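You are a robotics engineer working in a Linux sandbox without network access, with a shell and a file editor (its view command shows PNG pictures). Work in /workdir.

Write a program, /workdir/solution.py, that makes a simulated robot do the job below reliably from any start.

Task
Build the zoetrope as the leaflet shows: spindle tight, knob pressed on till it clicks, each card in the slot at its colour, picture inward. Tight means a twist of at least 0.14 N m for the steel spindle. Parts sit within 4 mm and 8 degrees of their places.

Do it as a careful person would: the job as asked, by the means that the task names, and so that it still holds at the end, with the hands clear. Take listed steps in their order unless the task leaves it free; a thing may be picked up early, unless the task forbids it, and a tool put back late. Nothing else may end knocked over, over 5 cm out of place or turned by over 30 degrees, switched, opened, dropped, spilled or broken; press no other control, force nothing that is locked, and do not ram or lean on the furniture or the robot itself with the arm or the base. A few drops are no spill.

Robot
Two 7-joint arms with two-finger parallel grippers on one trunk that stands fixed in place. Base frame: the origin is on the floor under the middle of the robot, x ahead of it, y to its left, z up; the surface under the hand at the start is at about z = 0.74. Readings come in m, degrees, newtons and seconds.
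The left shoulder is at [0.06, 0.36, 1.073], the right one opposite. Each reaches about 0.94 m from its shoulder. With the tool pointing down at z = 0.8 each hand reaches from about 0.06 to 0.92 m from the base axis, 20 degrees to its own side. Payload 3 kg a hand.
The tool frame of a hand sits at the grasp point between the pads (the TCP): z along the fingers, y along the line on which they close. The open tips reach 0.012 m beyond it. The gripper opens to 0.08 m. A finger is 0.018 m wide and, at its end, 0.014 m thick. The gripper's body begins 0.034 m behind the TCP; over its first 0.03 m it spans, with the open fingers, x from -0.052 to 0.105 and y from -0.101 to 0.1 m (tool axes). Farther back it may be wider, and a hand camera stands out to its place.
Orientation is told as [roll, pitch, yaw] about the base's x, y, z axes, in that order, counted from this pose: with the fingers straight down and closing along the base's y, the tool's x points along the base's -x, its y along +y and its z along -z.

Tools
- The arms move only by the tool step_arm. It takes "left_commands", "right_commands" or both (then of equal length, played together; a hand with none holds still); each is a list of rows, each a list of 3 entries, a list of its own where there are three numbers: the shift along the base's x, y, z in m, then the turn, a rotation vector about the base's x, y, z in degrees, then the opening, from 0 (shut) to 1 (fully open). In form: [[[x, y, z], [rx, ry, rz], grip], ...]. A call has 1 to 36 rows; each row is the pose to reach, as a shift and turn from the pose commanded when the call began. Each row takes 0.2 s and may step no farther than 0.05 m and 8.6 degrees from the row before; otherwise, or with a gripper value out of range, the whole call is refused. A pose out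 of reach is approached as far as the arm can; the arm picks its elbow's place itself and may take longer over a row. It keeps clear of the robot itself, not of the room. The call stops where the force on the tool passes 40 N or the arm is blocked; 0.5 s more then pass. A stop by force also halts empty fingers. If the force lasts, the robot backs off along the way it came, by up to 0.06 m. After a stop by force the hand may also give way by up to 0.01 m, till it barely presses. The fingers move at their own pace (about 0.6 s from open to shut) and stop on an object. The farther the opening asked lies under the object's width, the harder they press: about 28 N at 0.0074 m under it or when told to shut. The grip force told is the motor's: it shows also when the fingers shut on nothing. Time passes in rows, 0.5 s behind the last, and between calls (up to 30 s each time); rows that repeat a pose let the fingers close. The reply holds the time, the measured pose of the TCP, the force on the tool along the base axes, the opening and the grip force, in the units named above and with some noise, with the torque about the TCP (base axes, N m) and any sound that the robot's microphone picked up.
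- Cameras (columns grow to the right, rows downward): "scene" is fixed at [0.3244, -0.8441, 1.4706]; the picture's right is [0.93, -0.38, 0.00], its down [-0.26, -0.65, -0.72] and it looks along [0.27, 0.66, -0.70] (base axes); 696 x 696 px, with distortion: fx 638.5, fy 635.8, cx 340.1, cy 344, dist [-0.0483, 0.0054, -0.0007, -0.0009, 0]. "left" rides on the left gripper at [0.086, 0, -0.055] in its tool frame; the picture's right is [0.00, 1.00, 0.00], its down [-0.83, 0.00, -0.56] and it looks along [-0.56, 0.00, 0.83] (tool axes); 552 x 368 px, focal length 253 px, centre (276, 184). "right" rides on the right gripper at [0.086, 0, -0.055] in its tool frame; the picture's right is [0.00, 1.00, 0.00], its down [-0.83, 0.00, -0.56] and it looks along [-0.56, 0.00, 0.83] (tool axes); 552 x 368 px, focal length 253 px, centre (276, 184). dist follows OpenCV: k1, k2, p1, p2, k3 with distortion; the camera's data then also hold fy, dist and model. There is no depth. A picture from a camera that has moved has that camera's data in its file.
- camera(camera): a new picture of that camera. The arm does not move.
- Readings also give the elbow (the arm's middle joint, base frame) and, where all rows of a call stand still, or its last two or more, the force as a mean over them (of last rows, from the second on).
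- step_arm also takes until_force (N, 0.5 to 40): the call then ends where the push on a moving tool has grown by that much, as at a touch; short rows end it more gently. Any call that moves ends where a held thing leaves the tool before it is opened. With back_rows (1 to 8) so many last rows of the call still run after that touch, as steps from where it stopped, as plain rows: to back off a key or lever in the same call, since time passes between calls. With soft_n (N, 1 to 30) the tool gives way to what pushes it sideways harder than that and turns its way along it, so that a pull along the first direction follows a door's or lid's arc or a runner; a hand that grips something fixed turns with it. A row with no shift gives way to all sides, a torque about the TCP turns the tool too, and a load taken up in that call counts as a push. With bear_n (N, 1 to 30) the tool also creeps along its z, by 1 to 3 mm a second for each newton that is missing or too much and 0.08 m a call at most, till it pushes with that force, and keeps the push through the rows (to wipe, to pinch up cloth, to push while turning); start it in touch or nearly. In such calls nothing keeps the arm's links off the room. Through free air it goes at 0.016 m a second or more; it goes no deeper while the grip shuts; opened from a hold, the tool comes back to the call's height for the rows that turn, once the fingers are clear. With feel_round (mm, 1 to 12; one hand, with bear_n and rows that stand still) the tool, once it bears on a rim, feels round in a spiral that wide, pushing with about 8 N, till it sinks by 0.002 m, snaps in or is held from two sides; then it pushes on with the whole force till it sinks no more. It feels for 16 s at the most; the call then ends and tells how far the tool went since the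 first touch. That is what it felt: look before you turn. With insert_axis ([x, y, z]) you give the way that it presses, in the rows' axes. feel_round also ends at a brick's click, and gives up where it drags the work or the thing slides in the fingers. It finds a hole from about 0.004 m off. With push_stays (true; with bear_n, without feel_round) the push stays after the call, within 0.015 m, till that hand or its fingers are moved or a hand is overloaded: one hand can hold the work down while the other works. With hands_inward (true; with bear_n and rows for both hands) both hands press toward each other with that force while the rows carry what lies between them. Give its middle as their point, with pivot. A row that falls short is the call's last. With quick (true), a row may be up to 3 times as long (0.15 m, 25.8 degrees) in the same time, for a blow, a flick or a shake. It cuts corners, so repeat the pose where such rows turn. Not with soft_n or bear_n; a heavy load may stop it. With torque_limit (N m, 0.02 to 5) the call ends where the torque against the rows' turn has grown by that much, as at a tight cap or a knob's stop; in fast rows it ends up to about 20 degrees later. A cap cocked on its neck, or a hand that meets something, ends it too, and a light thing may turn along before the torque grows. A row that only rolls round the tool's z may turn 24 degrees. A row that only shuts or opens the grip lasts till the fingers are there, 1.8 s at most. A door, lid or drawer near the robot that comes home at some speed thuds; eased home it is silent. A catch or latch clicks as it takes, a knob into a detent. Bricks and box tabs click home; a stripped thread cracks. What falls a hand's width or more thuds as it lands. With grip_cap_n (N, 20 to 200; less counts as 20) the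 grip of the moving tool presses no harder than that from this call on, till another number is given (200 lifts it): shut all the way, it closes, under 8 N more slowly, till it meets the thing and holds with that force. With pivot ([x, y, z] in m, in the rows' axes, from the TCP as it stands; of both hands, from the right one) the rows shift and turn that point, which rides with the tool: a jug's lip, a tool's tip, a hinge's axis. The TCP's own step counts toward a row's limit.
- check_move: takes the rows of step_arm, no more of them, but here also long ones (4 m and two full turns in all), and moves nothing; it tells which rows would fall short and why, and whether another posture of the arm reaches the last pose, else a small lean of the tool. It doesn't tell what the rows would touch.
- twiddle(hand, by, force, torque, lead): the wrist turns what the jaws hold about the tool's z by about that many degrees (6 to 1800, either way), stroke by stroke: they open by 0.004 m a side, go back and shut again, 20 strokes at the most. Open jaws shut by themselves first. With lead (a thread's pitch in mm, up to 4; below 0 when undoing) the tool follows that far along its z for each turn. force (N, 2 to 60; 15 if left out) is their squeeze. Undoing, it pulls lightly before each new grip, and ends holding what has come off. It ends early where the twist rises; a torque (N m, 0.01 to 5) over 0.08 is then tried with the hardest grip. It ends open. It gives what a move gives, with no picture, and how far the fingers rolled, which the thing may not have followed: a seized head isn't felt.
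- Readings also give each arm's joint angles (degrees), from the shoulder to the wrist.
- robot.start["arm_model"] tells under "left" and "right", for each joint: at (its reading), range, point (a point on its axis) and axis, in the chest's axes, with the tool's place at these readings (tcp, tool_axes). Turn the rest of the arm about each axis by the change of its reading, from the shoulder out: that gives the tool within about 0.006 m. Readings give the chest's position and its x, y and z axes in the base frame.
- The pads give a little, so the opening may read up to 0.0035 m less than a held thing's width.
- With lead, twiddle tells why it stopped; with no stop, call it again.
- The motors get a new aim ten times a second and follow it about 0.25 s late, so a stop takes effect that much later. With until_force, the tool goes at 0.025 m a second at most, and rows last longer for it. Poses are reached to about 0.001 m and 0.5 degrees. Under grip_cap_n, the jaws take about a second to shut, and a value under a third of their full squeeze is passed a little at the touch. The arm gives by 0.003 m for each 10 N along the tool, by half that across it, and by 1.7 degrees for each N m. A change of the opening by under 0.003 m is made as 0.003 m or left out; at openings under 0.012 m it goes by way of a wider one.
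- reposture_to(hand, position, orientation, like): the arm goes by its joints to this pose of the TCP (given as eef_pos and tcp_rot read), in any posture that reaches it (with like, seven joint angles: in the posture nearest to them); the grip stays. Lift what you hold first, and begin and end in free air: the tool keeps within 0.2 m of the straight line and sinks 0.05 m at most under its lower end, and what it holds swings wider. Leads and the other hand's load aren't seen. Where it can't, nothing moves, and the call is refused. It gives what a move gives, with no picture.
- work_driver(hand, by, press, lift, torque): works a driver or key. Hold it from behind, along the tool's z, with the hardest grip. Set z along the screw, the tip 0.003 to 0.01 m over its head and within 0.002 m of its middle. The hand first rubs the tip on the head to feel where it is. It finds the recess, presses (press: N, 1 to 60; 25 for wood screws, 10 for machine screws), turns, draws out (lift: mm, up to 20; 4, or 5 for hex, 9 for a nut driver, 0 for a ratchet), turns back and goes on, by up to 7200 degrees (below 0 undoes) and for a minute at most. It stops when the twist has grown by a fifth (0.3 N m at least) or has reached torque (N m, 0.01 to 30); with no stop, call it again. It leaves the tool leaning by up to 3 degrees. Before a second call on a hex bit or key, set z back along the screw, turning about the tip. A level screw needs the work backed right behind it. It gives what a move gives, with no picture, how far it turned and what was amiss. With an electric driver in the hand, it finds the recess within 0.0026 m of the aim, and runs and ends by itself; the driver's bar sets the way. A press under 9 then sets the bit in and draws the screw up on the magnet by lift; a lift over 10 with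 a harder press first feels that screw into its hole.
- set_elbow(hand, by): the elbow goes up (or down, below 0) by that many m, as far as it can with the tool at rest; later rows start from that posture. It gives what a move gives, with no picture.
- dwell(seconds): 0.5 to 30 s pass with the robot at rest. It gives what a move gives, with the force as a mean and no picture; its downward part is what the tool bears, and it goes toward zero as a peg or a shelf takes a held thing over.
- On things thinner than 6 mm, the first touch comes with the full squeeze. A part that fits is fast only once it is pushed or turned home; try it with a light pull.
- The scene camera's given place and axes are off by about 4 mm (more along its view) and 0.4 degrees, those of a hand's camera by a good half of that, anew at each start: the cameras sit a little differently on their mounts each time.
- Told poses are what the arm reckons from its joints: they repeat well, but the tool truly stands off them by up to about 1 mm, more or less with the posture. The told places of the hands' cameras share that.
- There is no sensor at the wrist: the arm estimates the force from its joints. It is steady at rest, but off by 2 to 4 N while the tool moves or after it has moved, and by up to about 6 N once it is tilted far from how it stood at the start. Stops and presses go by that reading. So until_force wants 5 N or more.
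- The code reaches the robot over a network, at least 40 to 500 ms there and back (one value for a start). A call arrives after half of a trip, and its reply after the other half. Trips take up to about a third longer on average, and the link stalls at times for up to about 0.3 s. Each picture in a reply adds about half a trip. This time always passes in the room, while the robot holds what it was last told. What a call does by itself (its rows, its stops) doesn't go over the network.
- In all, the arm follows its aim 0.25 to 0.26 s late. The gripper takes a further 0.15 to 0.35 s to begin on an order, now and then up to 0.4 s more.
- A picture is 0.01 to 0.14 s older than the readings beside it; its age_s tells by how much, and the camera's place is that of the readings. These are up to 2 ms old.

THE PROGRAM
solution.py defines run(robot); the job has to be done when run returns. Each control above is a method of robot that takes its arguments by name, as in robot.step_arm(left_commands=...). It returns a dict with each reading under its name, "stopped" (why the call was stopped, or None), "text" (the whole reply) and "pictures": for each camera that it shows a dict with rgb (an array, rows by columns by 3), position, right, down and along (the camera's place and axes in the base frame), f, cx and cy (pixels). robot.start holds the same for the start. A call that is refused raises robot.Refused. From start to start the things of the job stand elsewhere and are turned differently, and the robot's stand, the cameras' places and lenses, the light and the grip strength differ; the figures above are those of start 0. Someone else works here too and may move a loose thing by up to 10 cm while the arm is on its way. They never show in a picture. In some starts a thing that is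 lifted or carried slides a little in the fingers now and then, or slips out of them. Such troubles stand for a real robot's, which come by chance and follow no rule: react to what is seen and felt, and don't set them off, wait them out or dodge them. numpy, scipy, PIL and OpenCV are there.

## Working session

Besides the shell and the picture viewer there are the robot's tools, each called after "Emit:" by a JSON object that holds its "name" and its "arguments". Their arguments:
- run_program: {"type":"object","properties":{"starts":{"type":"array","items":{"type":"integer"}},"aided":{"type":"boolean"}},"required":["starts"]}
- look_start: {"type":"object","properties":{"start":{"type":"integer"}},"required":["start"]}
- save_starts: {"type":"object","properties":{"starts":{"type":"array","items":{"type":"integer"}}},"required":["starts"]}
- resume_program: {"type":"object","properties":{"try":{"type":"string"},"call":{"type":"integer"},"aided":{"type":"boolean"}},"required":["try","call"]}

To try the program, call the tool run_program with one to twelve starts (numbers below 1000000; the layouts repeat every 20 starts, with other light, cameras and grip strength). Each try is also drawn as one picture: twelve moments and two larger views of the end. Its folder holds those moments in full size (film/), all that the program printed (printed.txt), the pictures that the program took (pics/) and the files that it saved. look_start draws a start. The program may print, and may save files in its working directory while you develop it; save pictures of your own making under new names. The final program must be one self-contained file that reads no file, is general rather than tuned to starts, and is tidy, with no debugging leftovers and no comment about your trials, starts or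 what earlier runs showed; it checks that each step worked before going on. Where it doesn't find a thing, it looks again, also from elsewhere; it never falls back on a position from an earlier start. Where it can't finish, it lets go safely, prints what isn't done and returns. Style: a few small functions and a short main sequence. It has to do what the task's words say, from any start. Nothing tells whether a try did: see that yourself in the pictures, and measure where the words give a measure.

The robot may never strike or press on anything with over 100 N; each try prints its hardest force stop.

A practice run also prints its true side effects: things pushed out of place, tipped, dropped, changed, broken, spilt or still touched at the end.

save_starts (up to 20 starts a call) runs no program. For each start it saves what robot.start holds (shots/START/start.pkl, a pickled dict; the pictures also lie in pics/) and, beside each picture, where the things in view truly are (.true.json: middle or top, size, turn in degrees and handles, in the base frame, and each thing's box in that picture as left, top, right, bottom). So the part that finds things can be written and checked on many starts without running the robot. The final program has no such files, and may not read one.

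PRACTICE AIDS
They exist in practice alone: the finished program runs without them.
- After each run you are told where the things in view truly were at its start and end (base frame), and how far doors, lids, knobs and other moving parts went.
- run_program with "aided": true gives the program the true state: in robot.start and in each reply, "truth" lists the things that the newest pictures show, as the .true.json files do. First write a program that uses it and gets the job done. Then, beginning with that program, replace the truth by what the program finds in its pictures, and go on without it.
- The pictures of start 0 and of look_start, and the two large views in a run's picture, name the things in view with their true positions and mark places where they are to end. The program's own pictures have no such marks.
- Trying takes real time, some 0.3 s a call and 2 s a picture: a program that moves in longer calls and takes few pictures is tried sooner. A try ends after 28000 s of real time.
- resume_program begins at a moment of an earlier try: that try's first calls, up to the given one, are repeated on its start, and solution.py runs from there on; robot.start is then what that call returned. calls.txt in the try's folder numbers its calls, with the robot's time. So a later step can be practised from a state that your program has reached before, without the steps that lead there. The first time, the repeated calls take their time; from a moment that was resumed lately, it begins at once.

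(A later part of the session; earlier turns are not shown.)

```bash
cd /workdir && cat sol/30_shapes.py sol/40_find.py
```

```text
def circle(radius, height, middle=(0.0, 0.0)):
    """Points and tangents of a level circle."""
    angle = np.linspace(0, 2 * np.pi, int(np.clip(radius * 3000, 8, 96)), endpoint=False)
    cos, sin = np.cos(angle), np.sin(angle)
    return np.c_[middle[0] + radius * cos, middle[1] + radius * sin, height + 0 * cos, -sin, cos, 0 * cos]


def line(start, end):
    """Points and tangents of a straight edge."""
    start, end = np.array(start, float), np.array(end, float)
    count = int(np.linalg.norm(end - start) / 0.002) + 1
    share = (np.arange(count)[:, None] + 0.5) / count
    return np.c_[start + share * (end - start), np.tile(unit(end - start), (count, 1))]


def slot_side(index):
    """From the dish's middle toward the dot and slot of a colour, in the dish's frame."""
    angle = np.radians(-30.0 * index)
    return np.array([np.cos(angle), np.sin(angle), 0.0])


class Turned:
    """A turned part: its profile as (radius, height) in mm from the bottom up, and further rims."""

    def __init__(self, name, width, profile, rims=()):
        self.name, self.width = name, width
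        self.profile, self.rims = np.array(profile) / 1000, np.array(rims) / 1000
        self.radius = self.profile[:, 0].max()

    def outline(self, eye):
        """The edges that show from the eye, in the part's own frame."""
        radius, height = self.profile.T
        faces = unit(np.diff(self.profile, axis=0)[:, ::-1] * [1, -1])
        reach, side = np.hypot(*eye[:2]), np.arctan2(eye[1], eye[0])
        edges = [circle(*rim) for rim in self.rims]
        for k in range(1, len(radius) - 1):
            rim = circle(radius[k], height[k])
            sight = np.c_[rim[:, :2] @ eye[:2] / radius[k] - radius[k], eye[2] - rim[:, 2]]
            sharp = faces[k - 1] @ faces[k] < 0.6
            edges.append(rim[sharp | ((sight @ faces[k - 1] > 0) != (sight @ faces[k] > 0))])
        for k in np.flatnonzero(faces[:, 0] > 0.01):
            cos = (radius[k] - faces[k, 1] / faces[k, 0] * (eye[2] - height[k])) / (reach + 1e-9)
            for angle in side + np.arccos(cos) * np.array([-1, 1]) if abs(cos) < 1 else ():
                edges.append(line(*[[r * np.cos(angle), r * np.sin(angle), z] for r, z in self.profile[k:k + 2]]))
        edges = np.vstack(edges)
        ray = edges[:, None, :3] + unit(eye - edges[:, :3])[:, None] * np.geomspace(0.001, 0.13, 40)[:, None]
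        wall = np.interp(ray[..., 2], height + 1e-7 * np.arange(len(height)), radius)
        return edges[(np.hypot(ray[..., 0], ray[..., 1]) > wall - 0.0003).all(1)]

    def hull(self):
        """Points all over the part."""
        sides = np.vstack([line([*a, 0], [*b, 0]) for a, b in zip(self.profile, self.profile[1:])])
        return np.vstack([circle(r, z)[::2, :3] for r, z in sides[::2, :2]])


class Dish:
    """The dish, told by its twelve dots and the top of its hub; its origin is under its middle."""
    name, width, radius = "dish", 0.03, 0.088

    def outline(self, eye):
        return np.vstack([circle(0.01, 0.0055, 0.056 * slot_side(k)) for k in range(12)] + [circle(0.015, 0.0295)])

    def hull(self):
        return np.vstack([circle(r, z)[:, :3] for r, z in [(0.088, 0), (0.088, 0.018), (0.07, 0.018), (0.015, 0.049)]])


class Card:
    """A card: its origin is in its top edge, y runs along that edge and the picture faces -x."""
    name, width, radius = "card", 0.002, 0.018
    sway = [[x, y, z] for y in (-0.018, 0.018) for x, z in ((-0.006, 0), (0.006, 0), (0, -0.075))]  # in a slot

    def outline(self, eye):
        face = 0.001 * np.sign(eye[0])
        edges = [line([x, -0.018, 0], [x, 0.018, 0]) for x in (-face, face)]
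        for y in (-0.018, 0.018):
            shown = (-face, face) if eye[1] / y > 1 else (face,)
            edges += [line([x, y, -0.07], [x, y, 0]) for x in shown] + [line([-face, y, 0], [face, y, 0])]
        return np.vstack(edges)

    def hull(self):
        return self.outline(np.array([-1.0, 0.0, 0.0]))[::2, :3]


class Rack:
    """The cards' rack: a board with twelve slots. Its origin is amid them, and the pictures face -x."""
    name, radius = "rack", 0.2
    slots = np.array([[x, y, 0.0] for x in (-0.099, -0.033, 0.033, 0.099) for y in (-0.072, 0.0, 0.072)])
    corners = np.array([[-0.1425, -0.125, 0], [0.1585, -0.125, 0], [0.1585, 0.125, 0], [-0.1425, 0.125, 0]])

    def outline(self, eye):
        edges = [line(slot + [x, -0.018, 0], slot + [x, 0.018, 0]) for slot in self.slots for x in (-0.0014, 0.0014)]
        for start, end in zip(self.corners, np.roll(self.corners, -1, 0)):
            levels = (0, TABLE - BOARD) if np.cross(end - start, eye - start)[2] < 0 else (0,)
            edges += [line(start + level * UP, end + level * UP) for level in levels]
        return np.vstack(edges)[::4]

    def hull(self):
        return area(self.corners[:2, 0], self.corners[1:3, 1], 0, 0.003)


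class Polygon:
    """A flat outline."""

    def __init__(self, corners):
        self.corners = np.array(corners)
        self.edges = np.vstack([line(start, end) for start, end in zip(corners, np.roll(corners, -1, 0))])[::2]

    def outline(self, eye):
        return self.edges

    def hull(self):
        return self.edges[:, :3]


FOOT = Turned("foot", 0.04, [(0, 4.5), (65, 4.5), (65, 12), (20, 24.4), (20, 34), (0, 34)], [(4.1, 34)])
SPINDLE = Turned("spindle", 0.008, [(0, -16.5), (3.9, -16.5), (3.9, -6.3), (14.1, -6.3), (14.1, 6.3), (3.9, 6.3),
                                    (3.9, 58.4), (0, 58.4)])
RING = Turned("ring", 0.024, [(0, -5), (11, -5), (12, -4), (12, 4), (11, 5), (0, 5)],
              [(4.5, -5), (4.5, 5), (11, -5), (11, 5)])
KNOB = Turned("knob", 0.024, [(0, -9), (9.4, -9), (11.8, -5.7), (11.8, 2.7), (9.6, 7.6), (0, 7.6)],
              [(4.2, -9), (9.4, -9)])
DISH, CARD, RACK = Dish(), Card(), Rack()
FALLEN = Polygon([[0, -0.018, -0.042], [0, 0.018, -0.042], [0, 0.018, 0.042], [0, -0.018, 0.042]])  # a card, any way up
SIDES = [Polygon(FALLEN.corners[[k - 1, k]]) for k in range(4)]
TABLE_EDGE = Polygon([[-0.07, 0, 0], [0.07, 0, 0]])


class Part:
    """A shape at a pose, with how well the pictures bear it out (0 to 1)."""

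    def __init__(self, shape, pos, rot=np.eye(3), score=0.0):
        self.shape, self.pos, self.rot, self.score = shape, np.array(pos, float), rot, score
        self.axis = rot[:, 2]

    def at(self, local):
        return self.pos + np.asarray(local) @ self.rot.T

    def outline(self, view):
        edges = self.shape.outline((view.eye - self.pos) @ self.rot)
        return self.at(edges[:, :3]), edges[:, 3:] @ self.rot.T


def grid(span, step):
    steps = np.arange(-round(span / step), round(span / step) + 1) * step
    return np.stack(np.meshgrid(steps, steps, [0.0], indexing="ij"), -1).reshape(-1, 3)


def scan(part, views, shifts, blur=1.5):
    """The part at that one of the shifts where the pictures' edges agree best with its outline."""
    total, seen, count = np.zeros(len(shifts)), 1e-6, 0
    for view in views:
        points, tangents = part.outline(view)
        nx, ny = view.normals(points, tangents).T
        lengths = np.linalg.norm(np.cross(tangents, unit(points - view.eye)), axis=1)
        pixels = view.project(points + shifts[:, None])
        total += (sample(view.grain(blur), pixels) * np.c_[nx * nx - ny * ny, 2 * nx * ny]).sum(2) @ lengths
        seen += sample(view.clear, pixels) @ lengths
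        count = max(count, lengths.sum())
    scores = total / (seen + 0.25 * count)
    return Part(part.shape, part.pos + shifts[scores.argmax()], part.rot, scores.max())


def nearest_edges(view, points, tangents, reach):
    """For outline points: the picture's best edge across each, its normal and its weight."""
    pixels, normals = view.project(points), view.normals(points, tangents)
    steps = np.arange(-reach - 1.5, reach + 1.6, 0.5)
    across = pixels[:, None] + steps[:, None] * normals[:, None]
    tones = sum(sample(view.lab, across + side * normals[:, None, ::-1] * [1, -1]) for side in (-1, 0, 1)) / 3
    slope = np.linalg.norm(tones[:, 4:] - tones[:, :-4], axis=2)
    tops = (slope[:, 1:-1] >= slope[:, :-2]) & (slope[:, 1:-1] > slope[:, 2:])
    merit = tops * np.sqrt(slope[:, 1:-1]) * np.exp(-(steps[3:-3] / reach) ** 2)
    pick = merit.argmax(1) + 1
    low, top, high = (slope[np.arange(len(pick)), pick + k] for k in (-1, 0, 1))
    offset = steps[pick + 2] + np.clip(0.25 * (high - low) / np.maximum(2 * top - low - high, 1e-6), -1, 1)
    weight = (merit.max(1) > 0) * np.minimum(top / 12, 1) * (sample(view.clear, pixels) > 0.99)
    return pixels + offset[:, None] * normals, normals, weight


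def fit(part, views, spread, axes=np.eye(3), calibrate=None, reaches=(6, 4, 3, 2, 2)):
    """Bring the part's outline onto the edges in the pictures.

    spread tells how far it may shift and turn along the axes; with calibrate, that arm's camera
    mount is fitted too.
    """
    spread = np.r_[spread[:3], np.radians(spread[3:]), [0.003] * 3, [0.008] * 3]
    free = np.flatnonzero(spread[:12 if calibrate else 6])

    def posed(values):
        change = np.zeros(12)
        change[free] = values * spread[free]
        if calibrate:
            calibrate.mount = change[6:]
        turn = Rotation.from_rotvec(axes @ change[3:6]).as_matrix()
        return Part(part.shape, part.pos + axes @ change[:3], turn @ part.rot)

    def misses(values):
        moved = posed(values)
        rows = [((view.project(moved.at(local)) - pixels) * normals).sum(1) * weight
                for view, local, pixels, normals, weight in matches]
        rows = np.concatenate(rows) / (0.25 * reach)
        return np.r_[np.sign(rows) * np.sqrt(np.log1p(rows ** 2)), values]

    values = np.zeros(len(free))
    for reach in reaches:
        now, matches = posed(values), []
        for view in views:
            points, tangents = now.outline(view)
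            matches.append((view, (points - now.pos) @ now.rot, *nearest_edges(view, points, tangents, reach)))
        values = least_squares(misses, values, method="lm", xtol=1e-4, ftol=1e-4).x
    return scan(posed(values), views, grid(0, 1), blur=1.0)


def turned(yaw, tilt=0.0):
    """A part's axes: its own axis tilted from the vertical toward the heading yaw."""
    return Rotation.from_euler("ZY", [yaw, tilt], degrees=True).as_matrix()


def area(xs, ys, height, step):
    return np.stack(np.meshgrid(np.arange(*xs, step), np.arange(*ys, step), [height]), -1).reshape(-1, 3)


def apart(a, b):
    """Distance on the level."""
    return np.linalg.norm((a - b)[..., :2], axis=-1)


def blurred(image, sigma):
    return cv2.GaussianBlur(np.float32(image), (0, 0), sigma)


def redness(view, sigma=2):
    return blurred(view.lab[..., 1] / (view.lab[..., 0] + 20), sigma)


def yellowness(view, sigma=2):
    return blurred((view.lab[..., 2] - 0.5 * abs(view.lab[..., 1])) / (view.lab[..., 0] + 20), sigma)


def glitter(view):
    """High where edges of all directions meet on something small and colourless."""
    grain = view.grain(1.0)
    mixed = blurred(np.linalg.norm(grain, axis=2), 5) - np.linalg.norm(blurred(grain, 5), axis=2)
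    mixed *= blurred(np.hypot(view.lab[..., 1], view.lab[..., 2]) < 16, 4)
    return mixed - blurred(mixed, 25)


def from_above(views, measure, points, rank=0.5):
    """A measure of the pictures at points in space, at that rank among the views that see each."""
    values = []
    for view in views:
        pixels = view.project(points)
        values.append(np.where(sample(view.clear, pixels) > 0.99, sample(measure(view), pixels), np.inf))
    values = np.sort(values, axis=0)
    chosen = np.int32(np.maximum(np.isfinite(values).sum(0) - 1, 0) * rank)
    return np.nan_to_num(np.take_along_axis(values, chosen[None], 0)[0], posinf=0.0)


def facing(views, point, count=3):
    """The nearest views that show a point; the nearest of all, if none does."""
    views = sorted(views, key=lambda view: np.linalg.norm(view.eye - point))
    seeing = [view for view in views if sample(view.clear, view.project(point + grid(0.01, 0.01))).mean() > 0.6]
    return seeing[:count] or views[:1]


def ranked(parts):
    return sorted(parts, key=lambda part: -part.score)


def standing(part):
    return abs(part.axis[2]) > 0.8


def refit(part, views):
    """Fit a part at rest, keeping what its rest settles."""
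    if not standing(part):
        return fit(part, views, [0.004, 0.004, 0.0007, 8, 8, 8])
    if part.shape is CARD:
        return fit(part, views, [0.003, 0.003, 0, 0, 1.5, 2], part.rot)
    if abs(part.axis[2]) < 0.9999:
        return fit(part, views, [0.004] * 3 + [4, 4, 4 * (part.shape is DISH)], reaches=(8, 6, 4, 3, 2, 2))
    return fit(part, views, [0.004, 0.004, 0, 0, 0, 4 * (part.shape in (DISH, RACK))])


def follow(part, views, span=0.006):
    """The part as the pictures show it now, if it is within a span of where it was."""
    return refit(scan(part, views, grid(span, 0.001)), views)


def tipped(part, tilt, yaw, rise):
    """A part tipped toward a heading and raised."""
    return Part(part.shape, part.pos + rise * UP, turned(yaw, tilt) @ turned(-yaw) @ part.rot)


def best_of(trials, views, span):
    """The best fit of a part near any of some poses."""
    trials = ranked(scan(trial, views, grid(span, max(span / 8, 0.002)), 2.0) for trial in trials)
    if trials[0].shape is SPINDLE:  # its long shaft calls for finer steps
        trials = [Part(SPINDLE, trial.pos, turned(yaw) @ trial.rot @ turned(0, tilt * (not standing(trial))))
                  for trial in trials[:10] for yaw, tilt in product((-4, 0, 4), repeat=2)]
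        trials = ranked(scan(trial, views, grid(0.002, 0.001)) for trial in trials)
    return ranked(refit(trial, views) for trial in trials[:4])[0]


def rests(shape, level):
    """The ways a small part can come to rest on a level: the height of its origin and its axes."""
    if shape is SPINDLE:
        lying = [(level + 0.015, turned(yaw, tilt)) for tilt in (78, 101) for yaw in range(0, 360, 12)]
        return [(level + z, turned(0)) for z in (0.007, 0.017)] + lying  # its stub in a hole, or on the level
    flat = [(0.005, turned(0))] if shape is RING else [(0.009, turned(0)), (0.009, turned(0, 180))]
    return [(level + z, rot) for z, rot in flat + [(0.012, turned(yaw, 90)) for yaw in range(0, 180, 15)]]


def spot_small(shape, views, points, levels, count):
    """Finds of the spindle, ring or knob among the points, on any of the levels."""
    values = from_above(views, {SPINDLE: glitter, RING: yellowness, KNOB: redness}[shape], points)
    finds, highest = [], values.max()
    while len(finds) < count and values.max() > 0.4 * highest:
        spot, value = points[values.argmax()], values.max()
        values[apart(points, spot) < 0.02] = 0
        trials = [Part(shape, [*spot[:2], z], rot) for level in levels for z, rot in rests(shape, level)]
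        find = best_of(trials, facing(views, spot), 0.024 if shape is SPINDLE else 0.012)
        if shape is not SPINDLE:
            find.score *= min(1.0, value / 0.5) ** 2
        elif any(from_above(facing(views, spot), tint, find.pos[None], 1.0) > 0.4 for tint in (redness, yellowness)):
            find.score *= 0.6  # steel has no colour
        finds.append(find)
    return finds


def spot_foot(views, points):
    red = from_above(views, lambda view: redness(view, 12), points)
    foot = Part(FOOT, [*points[red.argmax()][:2], TABLE])
    views = facing(views, foot.pos)
    return follow(scan(foot, views, grid(0.051, 0.003), 2.5), views, 0.003)


def spot_dish(views, points, level):
    """The dish on a level: the place and turn at which its ring of dots shows their colours."""
    ring = np.array([0.056 * slot_side(k / 6) for k in range(72)])
    places = np.c_[points[:, :2], np.full(len(points), level + 0.0055)][:, None] + ring
    tones, weights = 0.0, 1e-6
    for view in views:
        pixels = view.project(places)
        clear = sample(view.clear, pixels)[..., None]
        tones, weights = tones + clear * sample(view.lab, pixels), weights + clear
    tones = (tones / weights)[:, (np.arange(72)[:, None] + 6 * np.arange(12)) % 72]
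    tones -= tones.mean(2, keepdims=True)
    match = np.einsum("pykc,kc->py", tones, TONES - TONES.mean(0)) / (np.sqrt((tones ** 2).sum((2, 3))) + 50)
    place, turn = np.unravel_index(match.argmax(), match.shape)
    dish = Part(DISH, [*points[place][:2], level], turned(-5.0 * turn))
    return follow(dish, facing(views, dish.pos))


def spot_loose_dish(views, points):
    """The dish, flat on the table or the board or with one side up on something."""
    flats = [spot_dish(views, points, level) for level in (BOARD, TABLE)]
    flat = ranked(flats)[0]
    if flat.score > 0.72 or not views[0].arm.mount.any():  # only a calibrated camera tells a tilt
        return flat
    trials = [tipped(dish, tilt, yaw, DISH.radius * np.sin(np.radians(tilt)))
              for dish in flats for tilt in (4, 9, 15, 22, 30) for yaw in range(0, 360, 30)]
    aslant = best_of(trials, facing(views, flat.pos), 0.016)
    return aslant if aslant.score > flat.score + 0.05 else flat


def spot_wood(views, points):
    """The points that lie on the wooden boards."""
    values = from_above(views, lambda view: yellowness(view, 0.7), points, rank=0.0)
    return points[values > np.percentile(values, [30, 95]).mean()]


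def spot_rack(views, near):
    trials = ranked(scan(Part(RACK, [*near, BOARD], turned(yaw)), views, grid(0.2, 0.008), 4.0)
                    for yaw in range(-40, 41, 4))
    return ranked(follow(trial, views) for trial in trials[:3])[0]


def racked(rack, index):
    """A card as it stands in a slot of the rack."""
    return Part(CARD, rack.at(RACK.slots[index]) + (RACK_TOP - BOARD) * UP, rack.rot)


def slot_of(dish, colour):
    """The card of a colour as it is to stand in the dish, its picture inward."""
    side = dish.rot @ slot_side(list(COLOURS).index(colour))
    return Part(CARD, np.r_[(dish.pos + SLOT_RING * side)[:2], SEATS["card"]], turned(heading(side)))


def leaning(card, leans):
    """An upright card at each of some leans in its slot."""
    return [Part(CARD, card.at([0.084 * np.sin(np.radians(lean)), 0, 0]), card.rot @ turned(0, lean)) for lean in leans]


def card_patch(card, view, top, bottom):
    """The tones of a card's face between two depths under its top edge."""
    across, down = np.meshgrid(np.linspace(-0.012, 0.012, 12), np.linspace(-top, -bottom, 8))
    return sample(view.lab, view.project(card.at(np.c_[0 * down.ravel(), across.ravel(), down.ravel()])))


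def card_tone(card, views):
    """A card's colour, freed of the light on it by the white of its picture."""
    tones = []
    for view in facing(views, card.pos - 0.03 * UP):
        colour = np.median(card_patch(card, view, 0.01, 0.03), axis=0)
        white = np.percentile(card_patch(card, view, 0.044, 0.06)[:, 0], 75)
        tones.append((colour + [16, 0, 0]) * np.clip(102 / (white + 16), 0.8, 1.5) - [16, 0, 0])
    return np.median(tones, axis=0)


def across(card, view, measure, depths):
    """A measure of a picture at depths under a card's top edge: left of its middle, in its middle and right of it."""
    return sample(measure, view.project(card.at([[[0, y, -depth] for depth in depths] for y in (-0.01, 0, 0.01)])))


def ball(card, view, depths=np.arange(0.038, 0.064, 0.001)):
    """How plainly the red ball of a card's picture shows on the face that is turned to the camera, and how far down."""
    left, middle, right = across(card, view, redness(view, 1), depths)
    contrast = np.maximum(middle - np.maximum(left, right).clip(0), 1e-6)
    return contrast.max(), np.average(depths, weights=contrast ** 4)


def picture_way(card, view):
    """1 if the face turned to the camera shows its picture upright, -1 if upside down, 0 if no picture shows.

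    Upright, the ball is at the card's middle or lower, and the card's colour is over it and white under it.
    """
    contrast, depth = ball(card, view, np.arange(0.022, 0.064, 0.001))
    chroma = np.hypot(view.lab[..., 1], view.lab[..., 2]) / (view.lab[..., 0] + 16)
    over, under = across(card, view, chroma, (0.028, 0.056))[::2].mean(0)
    return (contrast > BALL) * np.sign(over - under + 70 * (depth - 0.042))


def name_cards(cards, views, colours):
    """Give each of the colours the key of the card that suits it."""
    tones = np.reshape([card_tone(card, views) for card in cards.values()], (-1, 1, 3))
    cost = np.linalg.norm(tones - np.reshape([COLOURS[colour] for colour in colours], (-1, 3)), axis=2)
    return {colours[j]: list(cards)[i] for i, j in zip(*linear_sum_assignment(cost ** 2)) if cost[i, j] < 40}


def likeness(view, colour):
    """How well each pixel suits a card's colour, in light or shade and at any exposure (0 to 1)."""
    tones, wanted = blurred(view.lab, 1.5) + [16, 0, 0], np.add(COLOURS[colour], [16, 0, 0])
    hue = np.linalg.norm(tones[..., 1:] / tones[..., :1] - wanted[1:] / wanted[0], axis=2)
    shade = np.log(tones[..., 0] / wanted[0]) - 0.05
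    return np.float32(np.exp(-(hue / (0.12 + 0.3 * np.hypot(*wanted[1:]) / wanted[0])) ** 2 - (shade / 0.55) ** 2))


def card_end(card, way):
    """A loose card with its origin in the end that points one way."""
    rot = card.rot if card.axis @ way > 0 else card.rot * [1, -1, -1]
    return Part(CARD, card.pos + 0.042 * rot[:, 2], rot)


def spot_gripped(arm, part, view, swivel):
    """A part in its own hand's picture and tool frame, near where a swivel between the pads and a slide put it."""
    part = arm.carried(Part(part.shape, turned(0, swivel) @ part.pos, turned(0, swivel) @ part.rot))
    part = scan(part, [view], np.arange(0.002, -0.015, -0.0005)[:, None] * UP, 1.0)
    return arm.in_tool(fit(part, [view], [0.0007, 0.0003, 0.002, 0.3, 1, 0], arm.axes, reaches=(4, 3, 2, 2)))


def spot_held(arm, views):
    """The card that hangs from an arm's fingers, its x away from the cameras."""
    rot, shifts = turned(-90 * arm.sign), grid(0.018, 0.0015)[:, [0, 2, 1]] @ arm.axes.T
    tilts = [Rotation.from_rotvec(arm.axes[:, 1] * tilt, degrees=True).as_matrix() for tilt in range(-30, 31, 3)]
    trials = [scan(Part(FALLEN, arm.tcp - 0.036 * tilt @ UP, tilt @ rot), views, shifts) for tilt in tilts]
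    return fit(ranked(trials)[0], views, [0.002, 0.0003, 0.002, 0, 2, 0], arm.axes)


def falls():
    """The ways a fallen card can rest: the level under it, the height of its middle and its axes."""
    tilts = [(lean, 0) for lean in (35, 55, 72, 90)] + [(lean, side) for lean in (0, 17) for side in (-18, 0, 18)]
    tilts = [(level, *tilt) for level in (TABLE, BOARD, 0.804) for tilt in tilts] + [(TABLE, 30, 90), (TABLE, 60, 90)]
    for level, *tilt in tilts:
        for yaw in range(0, 360, 15):
            rot = Rotation.from_euler("ZYX", [yaw, *tilt], degrees=True).as_matrix()
            yield level, level + abs(rot[2]) @ [0.001, 0.018, 0.042], rot


def spot_fallen(views, middle, span, colour, dish):
    """The best find of a card within a span of a place, by its outline and by the colour of its plain ends."""
    maps = {view: np.dstack([likeness(view, colour) * view.clear, view.clear]) for view in views}
    ends, shifts = [[0, y, z] for y in (-0.01, 0.01) for z in (-0.035, 0.035)], grid(span, 0.006)
    fronts = lambda card: [view for view in views if abs(unit(view.eye - card.pos) @ card.rot[:, 0]) > 0.25]

    def suits(card, shifts=grid(0, 1)):
        values = [sample(maps[view], view.project(card.at(ends) + shifts[:, None])).mean(1) for view in fronts(card)]
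        like, seen = sum(values, np.zeros((len(shifts), 2))).T
        return like / (seen + 0.3)

    trials = [Part(FALLEN, middle)]
    for level, height, rot in falls():
        card = Part(FALLEN, [*middle[:2], height], rot)
        near = shifts[(suits(card, shifts) > 0.25) & ((level <= BOARD) | (apart(middle + shifts, dish.pos) < 0.09))]
        if len(near):
            trials.append(scan(card, fronts(card), near, 3.0))
            trials[-1].score *= np.sqrt(suits(trials[-1])[0])
    finds = [fit(card, views, [0.006] * 3 + [8] * 3, reaches=(8, 6, 4, 3, 2)) for card in ranked(trials)[:12]]
    for card in finds:  # one side may be hidden
        sides = sorted(scan(Part(side, card.pos, card.rot), fronts(card), grid(0, 1), 1.0).score for side in SIDES)
        card.score = (sides[1] + np.mean(sides)) / 2 * np.sqrt(suits(card)[0])
    return ranked(finds)[0]
```

```bash
cd /workdir && cat sol/50_bench.py sol/60_hands.py
```

```text
Grip = namedtuple("Grip", "pos ang gap width")
SURE = {FOOT: 0.45, SPINDLE: 0.38, RING: 0.35, KNOB: 0.35, DISH: 0.42, CARD: 0.4, RACK: 0.3, FALLEN: 0.25,
        TABLE_EDGE: 0.55}  # the scores from which things count as seen
HOLD = {FOOT: (0.036, 0.07), SPINDLE: (0.037, 0.026), RING: (0.0085, 0.036), KNOB: (0.009, 0.036),
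        DISH: (0.022, 0.05), CARD: (-0.006, 0.022)}  # the TCP's height over an upright part's origin; the opening


class Bench:
    """The robot and what it knows of the table."""

    def __init__(self, robot):
        self.robot, self.left, self.right = robot, Arm(robot, "left"), Arm(robot, "right")
        self.arms = (self.left, self.right)
        self.foot = self.dish = self.rack = self.wood = self.edge = None
        self.guesses, self.cards, self.fallen, self.built, self.searches = {}, {}, {}, [], 0
        self.tried = []  # where and at what yaw the hands have gone for a part, so that a new try differs

    def other(self, arm):
        return self.left if arm is self.right else self.right

    def arm_for(self, point):
        """The arm on that side of the table, with the other one out of its way."""
        across = point[1] > 0.13 or point[1] > 0 and self.right.spare(point + 0.2 * UP) < 0
        return self.use(self.left if across else self.right)

    def use(self, arm):
        idle = self.other(arm)
        if abs(idle.pos[1]) < 0.3 or idle.pos[0] > 0.42:
            idle.park()
        return arm

    def nearest(self):
        """The arm that is nearer to the work."""
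        return min(self.arms, key=lambda arm: apart(arm.pos, self.foot.pos))

    def tries(self, pos, span, yaw=None):
        """How often a hand has already gone to within a span of a place, at a yaw or at any."""
        return sum(apart(pos, old) < span for old, turn in self.tried if yaw is None or abs(yaw - turn) < 10)

    def placed(self):
        """The cards that stand in the dish."""
        return [slot_of(self.dish, colour) for colour in COLOURS if colour in self.built]

    def upright_cards(self):
        return self.placed() + [racked(self.rack, index) for index in self.cards.values()]

    def obstacles(self, *but):
        """Points on everything that stands about, but for some shapes."""
        parts = [self.foot, self.dish, self.rack, *[finds[0] for finds in self.guesses.values() if finds]]
        if "spindle" in self.built:
            parts.append(Part(SPINDLE, [*self.foot.pos[:2], SEATS["spindle"]]))
        parts = [part for part in parts if part.shape not in but] + self.upright_cards()
        return np.vstack([self.wood] + [part.at(part.shape.hull()) for part in parts])

    def remoteness(self, place):
        """By how much the foot would stand too far there for the hands to work all round it."""
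        return max(0.097 - self.left.spare(place + 0.14 * UP), 0.07 - self.right.spare(place + 0.14 * UP))


def sweep(arm, xs, ys, attempt):
    """Pictures from a grid of places over the table, which differ from one attempt to the next."""
    views = []
    for row, y in enumerate(ys):
        for x in xs[::1 - 2 * (row % 2)]:
            arm.go(np.array([x + 0.02 * attempt, y + 0.04 * attempt, 0.99]), [15 * attempt * arm.sign], 0.0)
            views.append(arm.look())
    return views


def spot_loose(bench, shape, views, places, count):
    """Finds of a small part at the places beside the dish or in the mounted dish; the best first."""
    for part in [bench.dish] if shape is SPINDLE else [bench.dish, bench.foot]:
        places = places[apart(places, part.pos) > part.shape.radius + 0.003 + abs(part.pos[2] - BOARD) / 2]
    finds = spot_small(shape, views, places, (TABLE, BOARD), count)
    if shape is SPINDLE:  # it may have fallen into the foot's hole
        loose = Part(SPINDLE, [*bench.foot.pos[:2], SEATS["spindle"] + THREAD])
        finds.append(best_of([tipped(loose, 12, yaw, 0) for yaw in range(0, 360, 30)], facing(views, loose.pos), 0.008))
    if "dish" in bench.built:
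        floor = np.vstack([circle(radius, 0.014)[:, :3] for radius in np.arange(0.026, 0.06, 0.003)])
        for find in spot_small(shape, views, bench.dish.at(floor), [SEATS["dish"] + 0.005], 3):
            finds.append(Part(shape, find.pos, find.rot, 0.65 * find.score))  # the dots look much like a knob
    return ranked(finds)


def survey_parts(bench, attempt=0):
    """Look over the table for the foot and for the parts that are still loose."""
    arm = bench.use(bench.right)
    xs = (0.44, 0.62) if attempt < 2 else (0.28, 0.44, 0.6)
    views = sweep(arm, xs, (-0.49, -0.27, -0.05), attempt)
    if "dish" in bench.built:
        bench.dish = spot_dish(views, area((0.44, 0.84), (-0.25, 0.25), 0, 0.005), SEATS["dish"])
    else:
        bench.foot = spot_foot(views, area((0.42, 0.88), (-0.3, 0.25), BOARD, 0.005))
        bench.dish = spot_loose_dish(views, area((0.42, 0.86), (-0.64, 0.16), 0, 0.006))
    if not arm.mount.any():
        fit(bench.dish, views, [0.004, 0.004, 0, 0, 0, 3], calibrate=arm)
    bench.wood = spot_wood(views, area((0.38, 0.9), (-0.66, 0.3), BOARD, 0.002))
    places = area((xs[0] - 0.05, 0.82), (-0.62, 0.16 + 0.04 * attempt), 0.76, 0.002)
    bench.guesses = {shape: spot_loose(bench, shape, views, places, 6)
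                     for shape in (SPINDLE, RING, KNOB) if shape.name not in bench.built}


def survey_cards(bench):
    """Look over the rack and tell the cards that are still in it by their colours."""
    x, y = bench.rack.pos[:2] if bench.rack else (0.66, 0.32)
    views = sweep(bench.use(bench.left), (x - 0.17, min(x - 0.01, 0.72)), (y + 0.08, y - 0.12), bench.searches % 3)
    rack, bench.searches = spot_rack(views, (x, y)), bench.searches + 1
    if rack.score < SURE[RACK]:
        raise Mishap("the rack is not to be seen")
    cards = [follow(racked(rack, k), facing(views, racked(rack, k).pos), 0.004) for k in range(12)]
    cards = {k: card for k, card in enumerate(cards) if card.score > SURE[CARD]}
    bench.rack, bench.cards = rack, name_cards(cards, views, [name for name in COLOURS if name not in bench.built])


def survey(bench):
    for attempt in range(3):
        survey_parts(bench, attempt)
        if bench.foot.score > SURE[FOOT] and bench.dish.score > SURE[DISH]:
            break
    else:
        raise Mishap("the foot or the dish is not to be seen")
    survey_cards(bench)


def inspect(bench, guess):
    """Look at a loose part from two sides. Returns what is found near there, and the pictures."""
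    arm, middle = bench.arm_for(guess.pos), np.r_[guess.pos[:2], np.clip(guess.pos[2], 0.765, 0.81)]
    arm.gap = 0.08
    yaw = heading(middle - arm.shoulder)
    views = [arm.look_at(middle, yaw + side, -10, 0.19) for side in (-35, 35)]
    if guess.shape is DISH:
        finds = [spot_loose_dish(views, middle + grid(0.12, 0.005))]
    else:
        finds = spot_loose(bench, guess.shape, views, np.r_[middle[:2], 0.765] + grid(0.12, 0.002), 3)
    return finds[0] if finds else Part(guess.shape, middle), views


def locate(bench, shape):
    """Find a loose part and measure it from close by; search the table anew if it has gone."""
    for attempt, least in enumerate(SURE[shape] * np.array([1, 1, 0.85])):
        for guess in [bench.dish] if shape is DISH else bench.guesses[shape][:attempt + 1]:
            for _ in range(2):
                part, views = inspect(bench, guess)
                if part.score > least and apart(part.pos, guess.pos) < 0.025:
                    remember(bench, part)
                    return part, views
                guess = part if part.score > least else guess
        survey_parts(bench, attempt + 1)
    raise Mishap(f"the {shape.name} is not to be found")


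def remember(bench, part):
    if part.shape is FOOT:
        bench.foot = part
    elif part.shape is DISH:
        bench.dish = part
    elif part.shape is not CARD:
        bench.guesses[part.shape] = [part]


def see_base(bench, view):
    """Measure where the work stands: by its foot, or by its dish once that is on. Tells whether it is seen."""
    on = "dish" in bench.built
    cards = bench.placed() + [arm.carried() for arm in bench.arms if arm.held and arm.held.shape is CARD]
    view = view.without([card.at(CARD.sway) for card in cards])
    base = follow(bench.dish if on else bench.foot, [view])
    if base.score < SURE[base.shape] or on and not dots_agree(base, view):
        places = bench.foot.pos + 0.02 * UP + grid(0.13, 0.004)
        base = spot_dish([view], places, SEATS["dish"]) if on else spot_foot([view], places)
    if base.score > SURE[base.shape]:
        bench.foot = Part(FOOT, [*base.pos[:2], TABLE])
        remember(bench, base)
    return base.score > SURE[base.shape]


def find_base(bench):
    """Look for the work with a free hand, from afar and from several sides, and then from close by."""
    arm = bench.use(bench.left if bench.right.held else bench.right)
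    for side in (0, -40, 40):
        yaw = heading(bench.foot.pos - arm.shoulder) + side
        look = lambda distance: arm.look_at(bench.foot.pos + 0.04 * UP, yaw, 10, distance)
        if see_base(bench, look(0.33)) and see_base(bench, look(0.24)):
            return
    raise Mishap("the work is not to be found")


def watch_base(bench, view):
    """Make sure by a picture that the work still stands where it did. Returns its axis."""
    old = bench.foot
    if not see_base(bench, view):
        find_base(bench)
        raise Mishap("the work was out of sight")
    if apart(bench.foot.pos, old.pos) > 0.004:
        raise Mishap("the work has moved")
    return bench.foot.pos * [1, 1, 0]


def dots_agree(dish, view):
    """Whether the dots show their colours where the dish's turn puts them."""
    pixels = view.project(dish.at([0.056 * slot_side(k) + 0.0055 * UP for k in range(12)]))
    seen = sample(view.clear, pixels) > 0.99
    tones = sample(view.lab, pixels)
    misfit = lambda turn: np.median(np.linalg.norm((tones - np.roll(TONES, turn, 0))[seen, 1:], axis=1))
    return seen.sum() > 3 and min(range(12), key=misfit) == 0


def calibrate(bench, arm):
    """Fit the mount of an arm's camera to pictures of the foot from several sides and heights."""
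    place_foot(bench)
    bench.use(arm)
    arm.gap, views = 0.08, []
    for shift, height, turn in [(-0.08, 0.9, -70), (0.08, 0.9, -70), (0, 0.83, -70), (0, 0.86, 20),
                                (0, 0.83, 110), (0, 0.92, 110)]:
        yaw = arm.easy_yaw(bench.foot.pos) + turn * arm.sign
        arm.go(bench.foot.pos * [1, 1, 0] + [0, shift * arm.sign, height], [yaw], over=0.83 if views else 0.92)
        views.append(arm.look())
    before = arm.mount
    bench.foot = spot_foot(views[-2:], bench.foot.pos + 0.02 * UP + grid(0.13, 0.005))
    foot = fit(bench.foot, views, [0.01, 0.01, 0, 0, 0, 0], calibrate=arm, reaches=(12, 8, 5, 3, 2, 2))
    singles = [follow(foot, [view]) for view in views]
    if any(single.score < SURE[FOOT] or apart(single.pos, foot.pos) > 0.001 for single in singles):
        arm.mount = before
        raise Mishap("the pictures of the foot disagree")
    bench.foot = foot


def clearance(cloud, pos, ang, gap):
    """How near the hand comes to the points, at a pose."""
    boxes = [((-0.03, -0.1, -0.12), (0.03, 0.1, -0.034)), ((-0.052, -0.02, -0.073), (-0.03, 0.02, -0.038)),
             ((0.03, -0.015, -0.07), (0.105, 0.015, -0.04)), ((-0.055, -0.055, -0.25), (0.055, 0.055, -0.1)),
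             ((-0.009, gap / 2, -0.008), (0.009, gap / 2 + 0.014, 0.012)),
             ((-0.011, gap / 2, -0.034), (0.011, gap / 2 + 0.028, -0.008))]
    local = (cloud[(cloud[:, 2] > pos[2] - 0.012) & (apart(cloud, pos) < 0.22)] - pos) @ frame(*ang)
    local[:, 1] = abs(local[:, 1])
    outside = [np.maximum(np.array(low) - local, local - np.array(high)).max(1) for low, high in boxes]
    return np.min(outside, initial=0.1)


def grips(arm, part):
    """The ways to take a part from where it rests."""
    shape, (rise, gap), easy = part.shape, HOLD[part.shape], arm.easy_yaw(part.pos)
    if shape is CARD:
        angles = [Rotation.from_matrix(part.rot @ turned(side)).as_euler("ZYX", degrees=True) for side in (-90, 90)]
        return [Grip(part.at(rise * UP), (wrapped(yaw, easy), *tilt), gap, shape.width) for yaw, *tilt in angles]
    if standing(part):
        pos = part.at((rise if part.axis[2] > 0 else -0.012) * UP)
        if arm.spare(pos) < 0.02:
            return [Grip(pos, (heading(pos - arm.shoulder), -25, 0), gap, shape.width)]
        yaws = arm.sign * np.arange(-75, 106, 15)
        leans = [np.degrees(np.arctan(part.axis @ turned(yaw) / part.axis[2])) for yaw in yaws]
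        return [Grip(pos, (yaw, pitch, -roll), gap, shape.width) for yaw, (pitch, roll, _) in zip(yaws, leans)]
    if shape is SPINDLE:
        slope = np.degrees(np.arcsin(part.axis[2]))
        angles = [(wrapped(heading(part.axis) - 90 * side, easy), 0, slope * side) for side in (1, -1)]
        return [Grip(part.pos - 0.0172 * frame(*ang)[:, 2], ang, 0.025, 0.014) for ang in angles]
    level = unit(part.axis * [1, 1, 0])
    return [Grip(part.pos + 0.004 * UP + shift * level, (wrapped(heading(level) + side, easy), -8, 0), gap, shape.width)
            for shift in (0, -0.003, 0.003, -0.006, 0.006, -0.008, 0.008) for side in (0, 180)]


def safest_grip(bench, arm, part):
    """Which of the grips keeps the hand clear of things, with its wrist at ease and its slim side ahead."""
    cloud = bench.obstacles(part.shape)
    cloud = cloud[apart(cloud, part.pos) > part.shape.radius + 0.002]

    def merit(grip):
        strain = max(abs(grip.ang[0] - arm.easy_yaw(grip.pos)) - 150, 0) + 0.1 * abs(grip.ang[0])
        strain += 3000 * apart(grip.pos, part.pos) + 20 * bench.tries(grip.pos, 0.0015, grip.ang[0])
        return min(clearance(cloud, *grip[:3]), 0.007) - 0.0001 * strain

    return int(np.argmax([merit(grip) for grip in grips(arm, part)]))


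def shut_on(arm, part, width):
    """Close the fingers on a part and make sure that it is between them."""
    arm.jaws(0.0)
    if not width - max(0.0012, 0.15 * width) < arm.width < width + 0.003:
        raise Mishap(f"the fingers missed the {part.shape.name}")
    arm.held, arm.looks, arm.grip_width = arm.in_tool(part), None, arm.width


def grasp(arm, part, grip, lift=0.06):
    """Go to a grip from over it, or from beyond a card's end; take the part and lift it."""
    back = part.axis if part.shape is CARD or part.axis[2] > 0.85 else UP
    arm.free(grip.pos + 0.028 * back, [wrapped(grip.ang[0], arm.ang[0]), *grip.ang[1:]])
    if arm.touch(grip.pos, 7):
        if (arm.tcp - grip.pos) @ back > 0.003:
            raise Mishap(f"the fingers met something before the {part.shape.name}")
        arm.move(arm.pos + 0.001 * back)
    shut_on(arm, part, grip.width)
    regard(arm)
    arm.plan(arm.pos + 0.02 * UP, step=0.01).free(arm.pos + lift * UP)


def pick(bench, arm, part, views):
    """Take a part with its safest grip, after a last look from right over it; or first move the dish off it."""
    choice = safest_grip(bench, arm, part)
    grip = grips(arm, part)[choice]
    if part.shape is KNOB and part.pos[2] < 0.79 and clearance(bench.dish.at(DISH.hull()), *grip[:3]) < 0:
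        shove_work(bench, part)
        return find_base(bench)
    arm.go(grip.pos + 0.045 * UP, grip.ang, grip.gap)
    view = arm.look()
    here, about = (scan(part, [view], grid(span, 0.001)).score for span in (0.003, 0.02))
    bench.tried.append((grip.pos, grip.ang[0]))
    again = bench.tries(grip.pos, 0.009) > 1  # found there once more, it is only half hidden from here
    if here < max(0.5 * SURE[part.shape], 0.65 * about) and not again:
        raise Mishap(f"the {part.shape.name} is no longer where it was")
    part = refit(part, views + [view])
    grasp(arm, part, grips(arm, part)[choice])


def holder(bench):
    """The arm that has a part between its fingers, if any."""
    for arm in bench.arms:
        if arm.held and arm.width < 0.5 * arm.grip_width:
            arm.held = None
    return next((arm for arm in bench.arms if arm.held), None)


def regard(arm, view=None):
    """Follow a slide or swivel of the held part in the fingers, by how its look has changed since they shut on it."""
    if arm.held.shape is CARD:  # its own hand sees it edge on
        return
    before, view = arm.looks or arm.held, view or arm.look()
    now = spot_gripped(arm, before, view, 0)
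    if arm.looks and now.shape is SPINDLE and standing(before) and now.score < 0.45:
        swivelled = ranked(spot_gripped(arm, before, view, swivel) for swivel in range(-80, 81, 4))[0]
        now = swivelled if swivelled.score > now.score + 0.06 else now
    if arm.looks and (np.linalg.norm(now.pos - before.pos) > 0.001 or np.linalg.norm(now.axis - before.axis) > 0.04):
        arm.held = Part(now.shape, arm.held.pos + now.pos - before.pos, now.rot @ before.rot.T @ arm.held.rot)
        arm.looks = now
    arm.looks = arm.looks or now


def show_card(bench, arm):
    """Let the other hand see how a card sits in the fingers, and on which face and end its picture is.

    A card that is held by a corner counts as upside down, so that it is taken anew.
    """
    for yaw in (0, 180 * arm.sign):
        bench.use(arm).go(np.array([0.5, -0.12 * arm.sign, 1.0]), [yaw], over=1.0)
        views = [bench.other(arm).look_at(arm.tcp - 0.035 * UP, -side * arm.sign, -40, 0.27) for side in (65, 85)]
        card = spot_held(arm, views)
        if card.score < SURE[CARD]:
            raise Mishap("the held card is not to be seen")
        end = card_end(card, UP)
        way = picture_way(end, views[1])  # upside down, a finger may hide the ball
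        arm.held = arm.in_tool(end if way > 0 and apart(end.pos, arm.tcp) < 0.011 else card_end(card, -UP))
        if way:
            return


def release(arm, gap, back):
    """Open the fingers and draw the hand back along itself."""
    arm.jaws(gap)
    arm.held = None
    arm.plan(arm.pos - 0.015 * arm.axes[:, 2], step=0.008).free(arm.pos - back * arm.axes[:, 2])


def free_place(bench, arm, ang, gap, near):
    """A place on the table, near a point, where the hand has room at an orientation."""
    cloud = bench.obstacles(arm.held.shape)[::3]
    places = area((0.45, 0.7), (-0.55, 0.2), TABLE + 0.014, 0.025)
    room = [min(clearance(cloud, place, ang, gap), apart(cloud, place).min() - 0.04, 0.02) for place in places]
    place = places[np.argmax(np.array(room) - 0.01 * apart(places, near) - 0.002 * bench.tries(places, 0.06, ang[0]))]
    bench.tried.append((place, ang[0]))
    return place


def lay_flat(bench, arm):
    """Set a ring or knob that was taken on its edge down aslant, so that it settles on its face."""
    ang = (170 * arm.sign, 44, 0)
    place = free_place(bench, arm, ang, 0.05, arm.shoulder + [0.44, 0.26 * arm.sign, 0])
    arm.free(arm.above(0.99))
    arm.swing(np.r_[place[:2], 0.99], ang)
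    arm.free(place + 0.03 * UP)
    arm.move(place - 0.004 * UP, step=0.002, until_force=5)
    arm.move(arm.pos + 0.001 * UP)
    remember(bench, arm.carried())
    release(arm, 0.045, 0.07)
    arm.free(arm.above(0.92))


def put_down(bench, name):
    """Let go of a held part on a free place of the table."""
    arm = holder(bench)
    if arm:
        place = free_place(bench, bench.use(arm), [0], 0.06, arm.shoulder + [0.42, 0, 0])
        arm.go(place + 0.09 * UP, [0], over=0.98)
        arm.touch(place)
        remember(bench, arm.carried())
        bench.fallen[name] = place
        release(arm, arm.width + 0.02, 0.1)


def hand_over(bench, giver):
    """Pass a lying spindle or an upturned knob or card to the other hand, which takes it from its top."""
    taker, shape, sign = bench.other(giver), giver.held.shape, giver.sign
    if shape is SPINDLE:
        giving, taking = (0 if giver.held.axis[1] * sign > 0 else 180 * sign, 0, 0), (-90 * sign, -102, 0)
    else:
        giving, taking = (0, 0, 90 * sign), (0, 0, -90 * sign) if shape is CARD else (90 * sign, 90, 0)
    rise, gap = HOLD[shape]
    bench.use(giver).go(np.array([0.5, -0.02 * sign, 1.04]), giving, over=1.0)
    regard(giver)
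    way = frame(*taking)[:, 2]
    part = giver.carried()
    taker.park()
    taker.swing(part.at(rise * UP) - 0.14 * way, taking)
    taker.free(part.at(rise * UP) - 0.04 * way, gap=gap)
    if taker.touch(part.at(rise * UP), 7):
        taker.free(taker.pos - 0.09 * way)
        raise Mishap(f"the other hand bumped into the {shape.name}")
    try:
        shut_on(taker, part, shape.width)
    except Mishap:
        release(taker, gap, 0.09)
        raise
    regard(taker)
    release(giver, 0.045, 0.06)
    giver.free(giver.pos - [0, 0.1 * sign, 0])
    giver.park()
    taker.swing(np.array([0.5, 0.04 * sign, 1.04]), [0])


def fetch(bench, shape):
    """Get a part into a hand, the right way up. Returns that arm."""
    for _ in range(6):
        arm = holder(bench)
        if arm is None:
            part, views = locate(bench, shape)
            pick(bench, views[0].arm, part, views)
        elif arm.held.axis[2] < -0.8:
            return bench.use(arm)
        elif shape is SPINDLE or arm.held.axis[2] > 0.8:
            hand_over(bench, arm)
        else:
            lay_flat(bench, arm)
    raise Mishap(f"the {shape.name} does not come the right way up")


def upright(arm, yaw):
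    """The tool's orientation at which the held part stands upright."""
    return yaw, np.degrees(np.arctan2(arm.held.axis[0], -arm.held.axis[2])), 0.0


def carry(arm, goal, yaw, over=0.92):
    """Bring the held part's origin to a point, upright."""
    ang = upright(arm, yaw)
    arm.go(goal - frame(*ang) @ arm.held.pos, ang, over=over)


def lower(arm, goal, yaw, entry, slack):
    """Lower the held part from just over its entry to the goal, feeling for the hole if it stands on a rim.

    Tells whether it has come to rest on something, within the slack over the goal.
    """
    carry(arm, np.r_[goal[:2], entry + 0.008], yaw)
    arm.free(arm.pos + (goal - arm.carried().pos) * [1, 1, 0])
    above = lambda: arm.carried().pos[2] - goal[2]
    rests = arm.touch(arm.pos - above() * UP)
    for force in (6, 9) if arm.held.shape is CARD else (6,):  # rubbing on the way in may be taken for a touch
        if above() > slack:
            rests = arm.touch(arm.pos - above() * UP, force)
    if above() > slack and arm.held.shape is not CARD:
        arm.move(hold=2, bear_n=8, feel_round=4)
        arm.pos = arm.tcp
        rests = arm.touch(arm.pos - above() * UP)
    if above() > slack:
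        raise Mishap(f"the {arm.held.shape.name} does not go in")
    return rests
```

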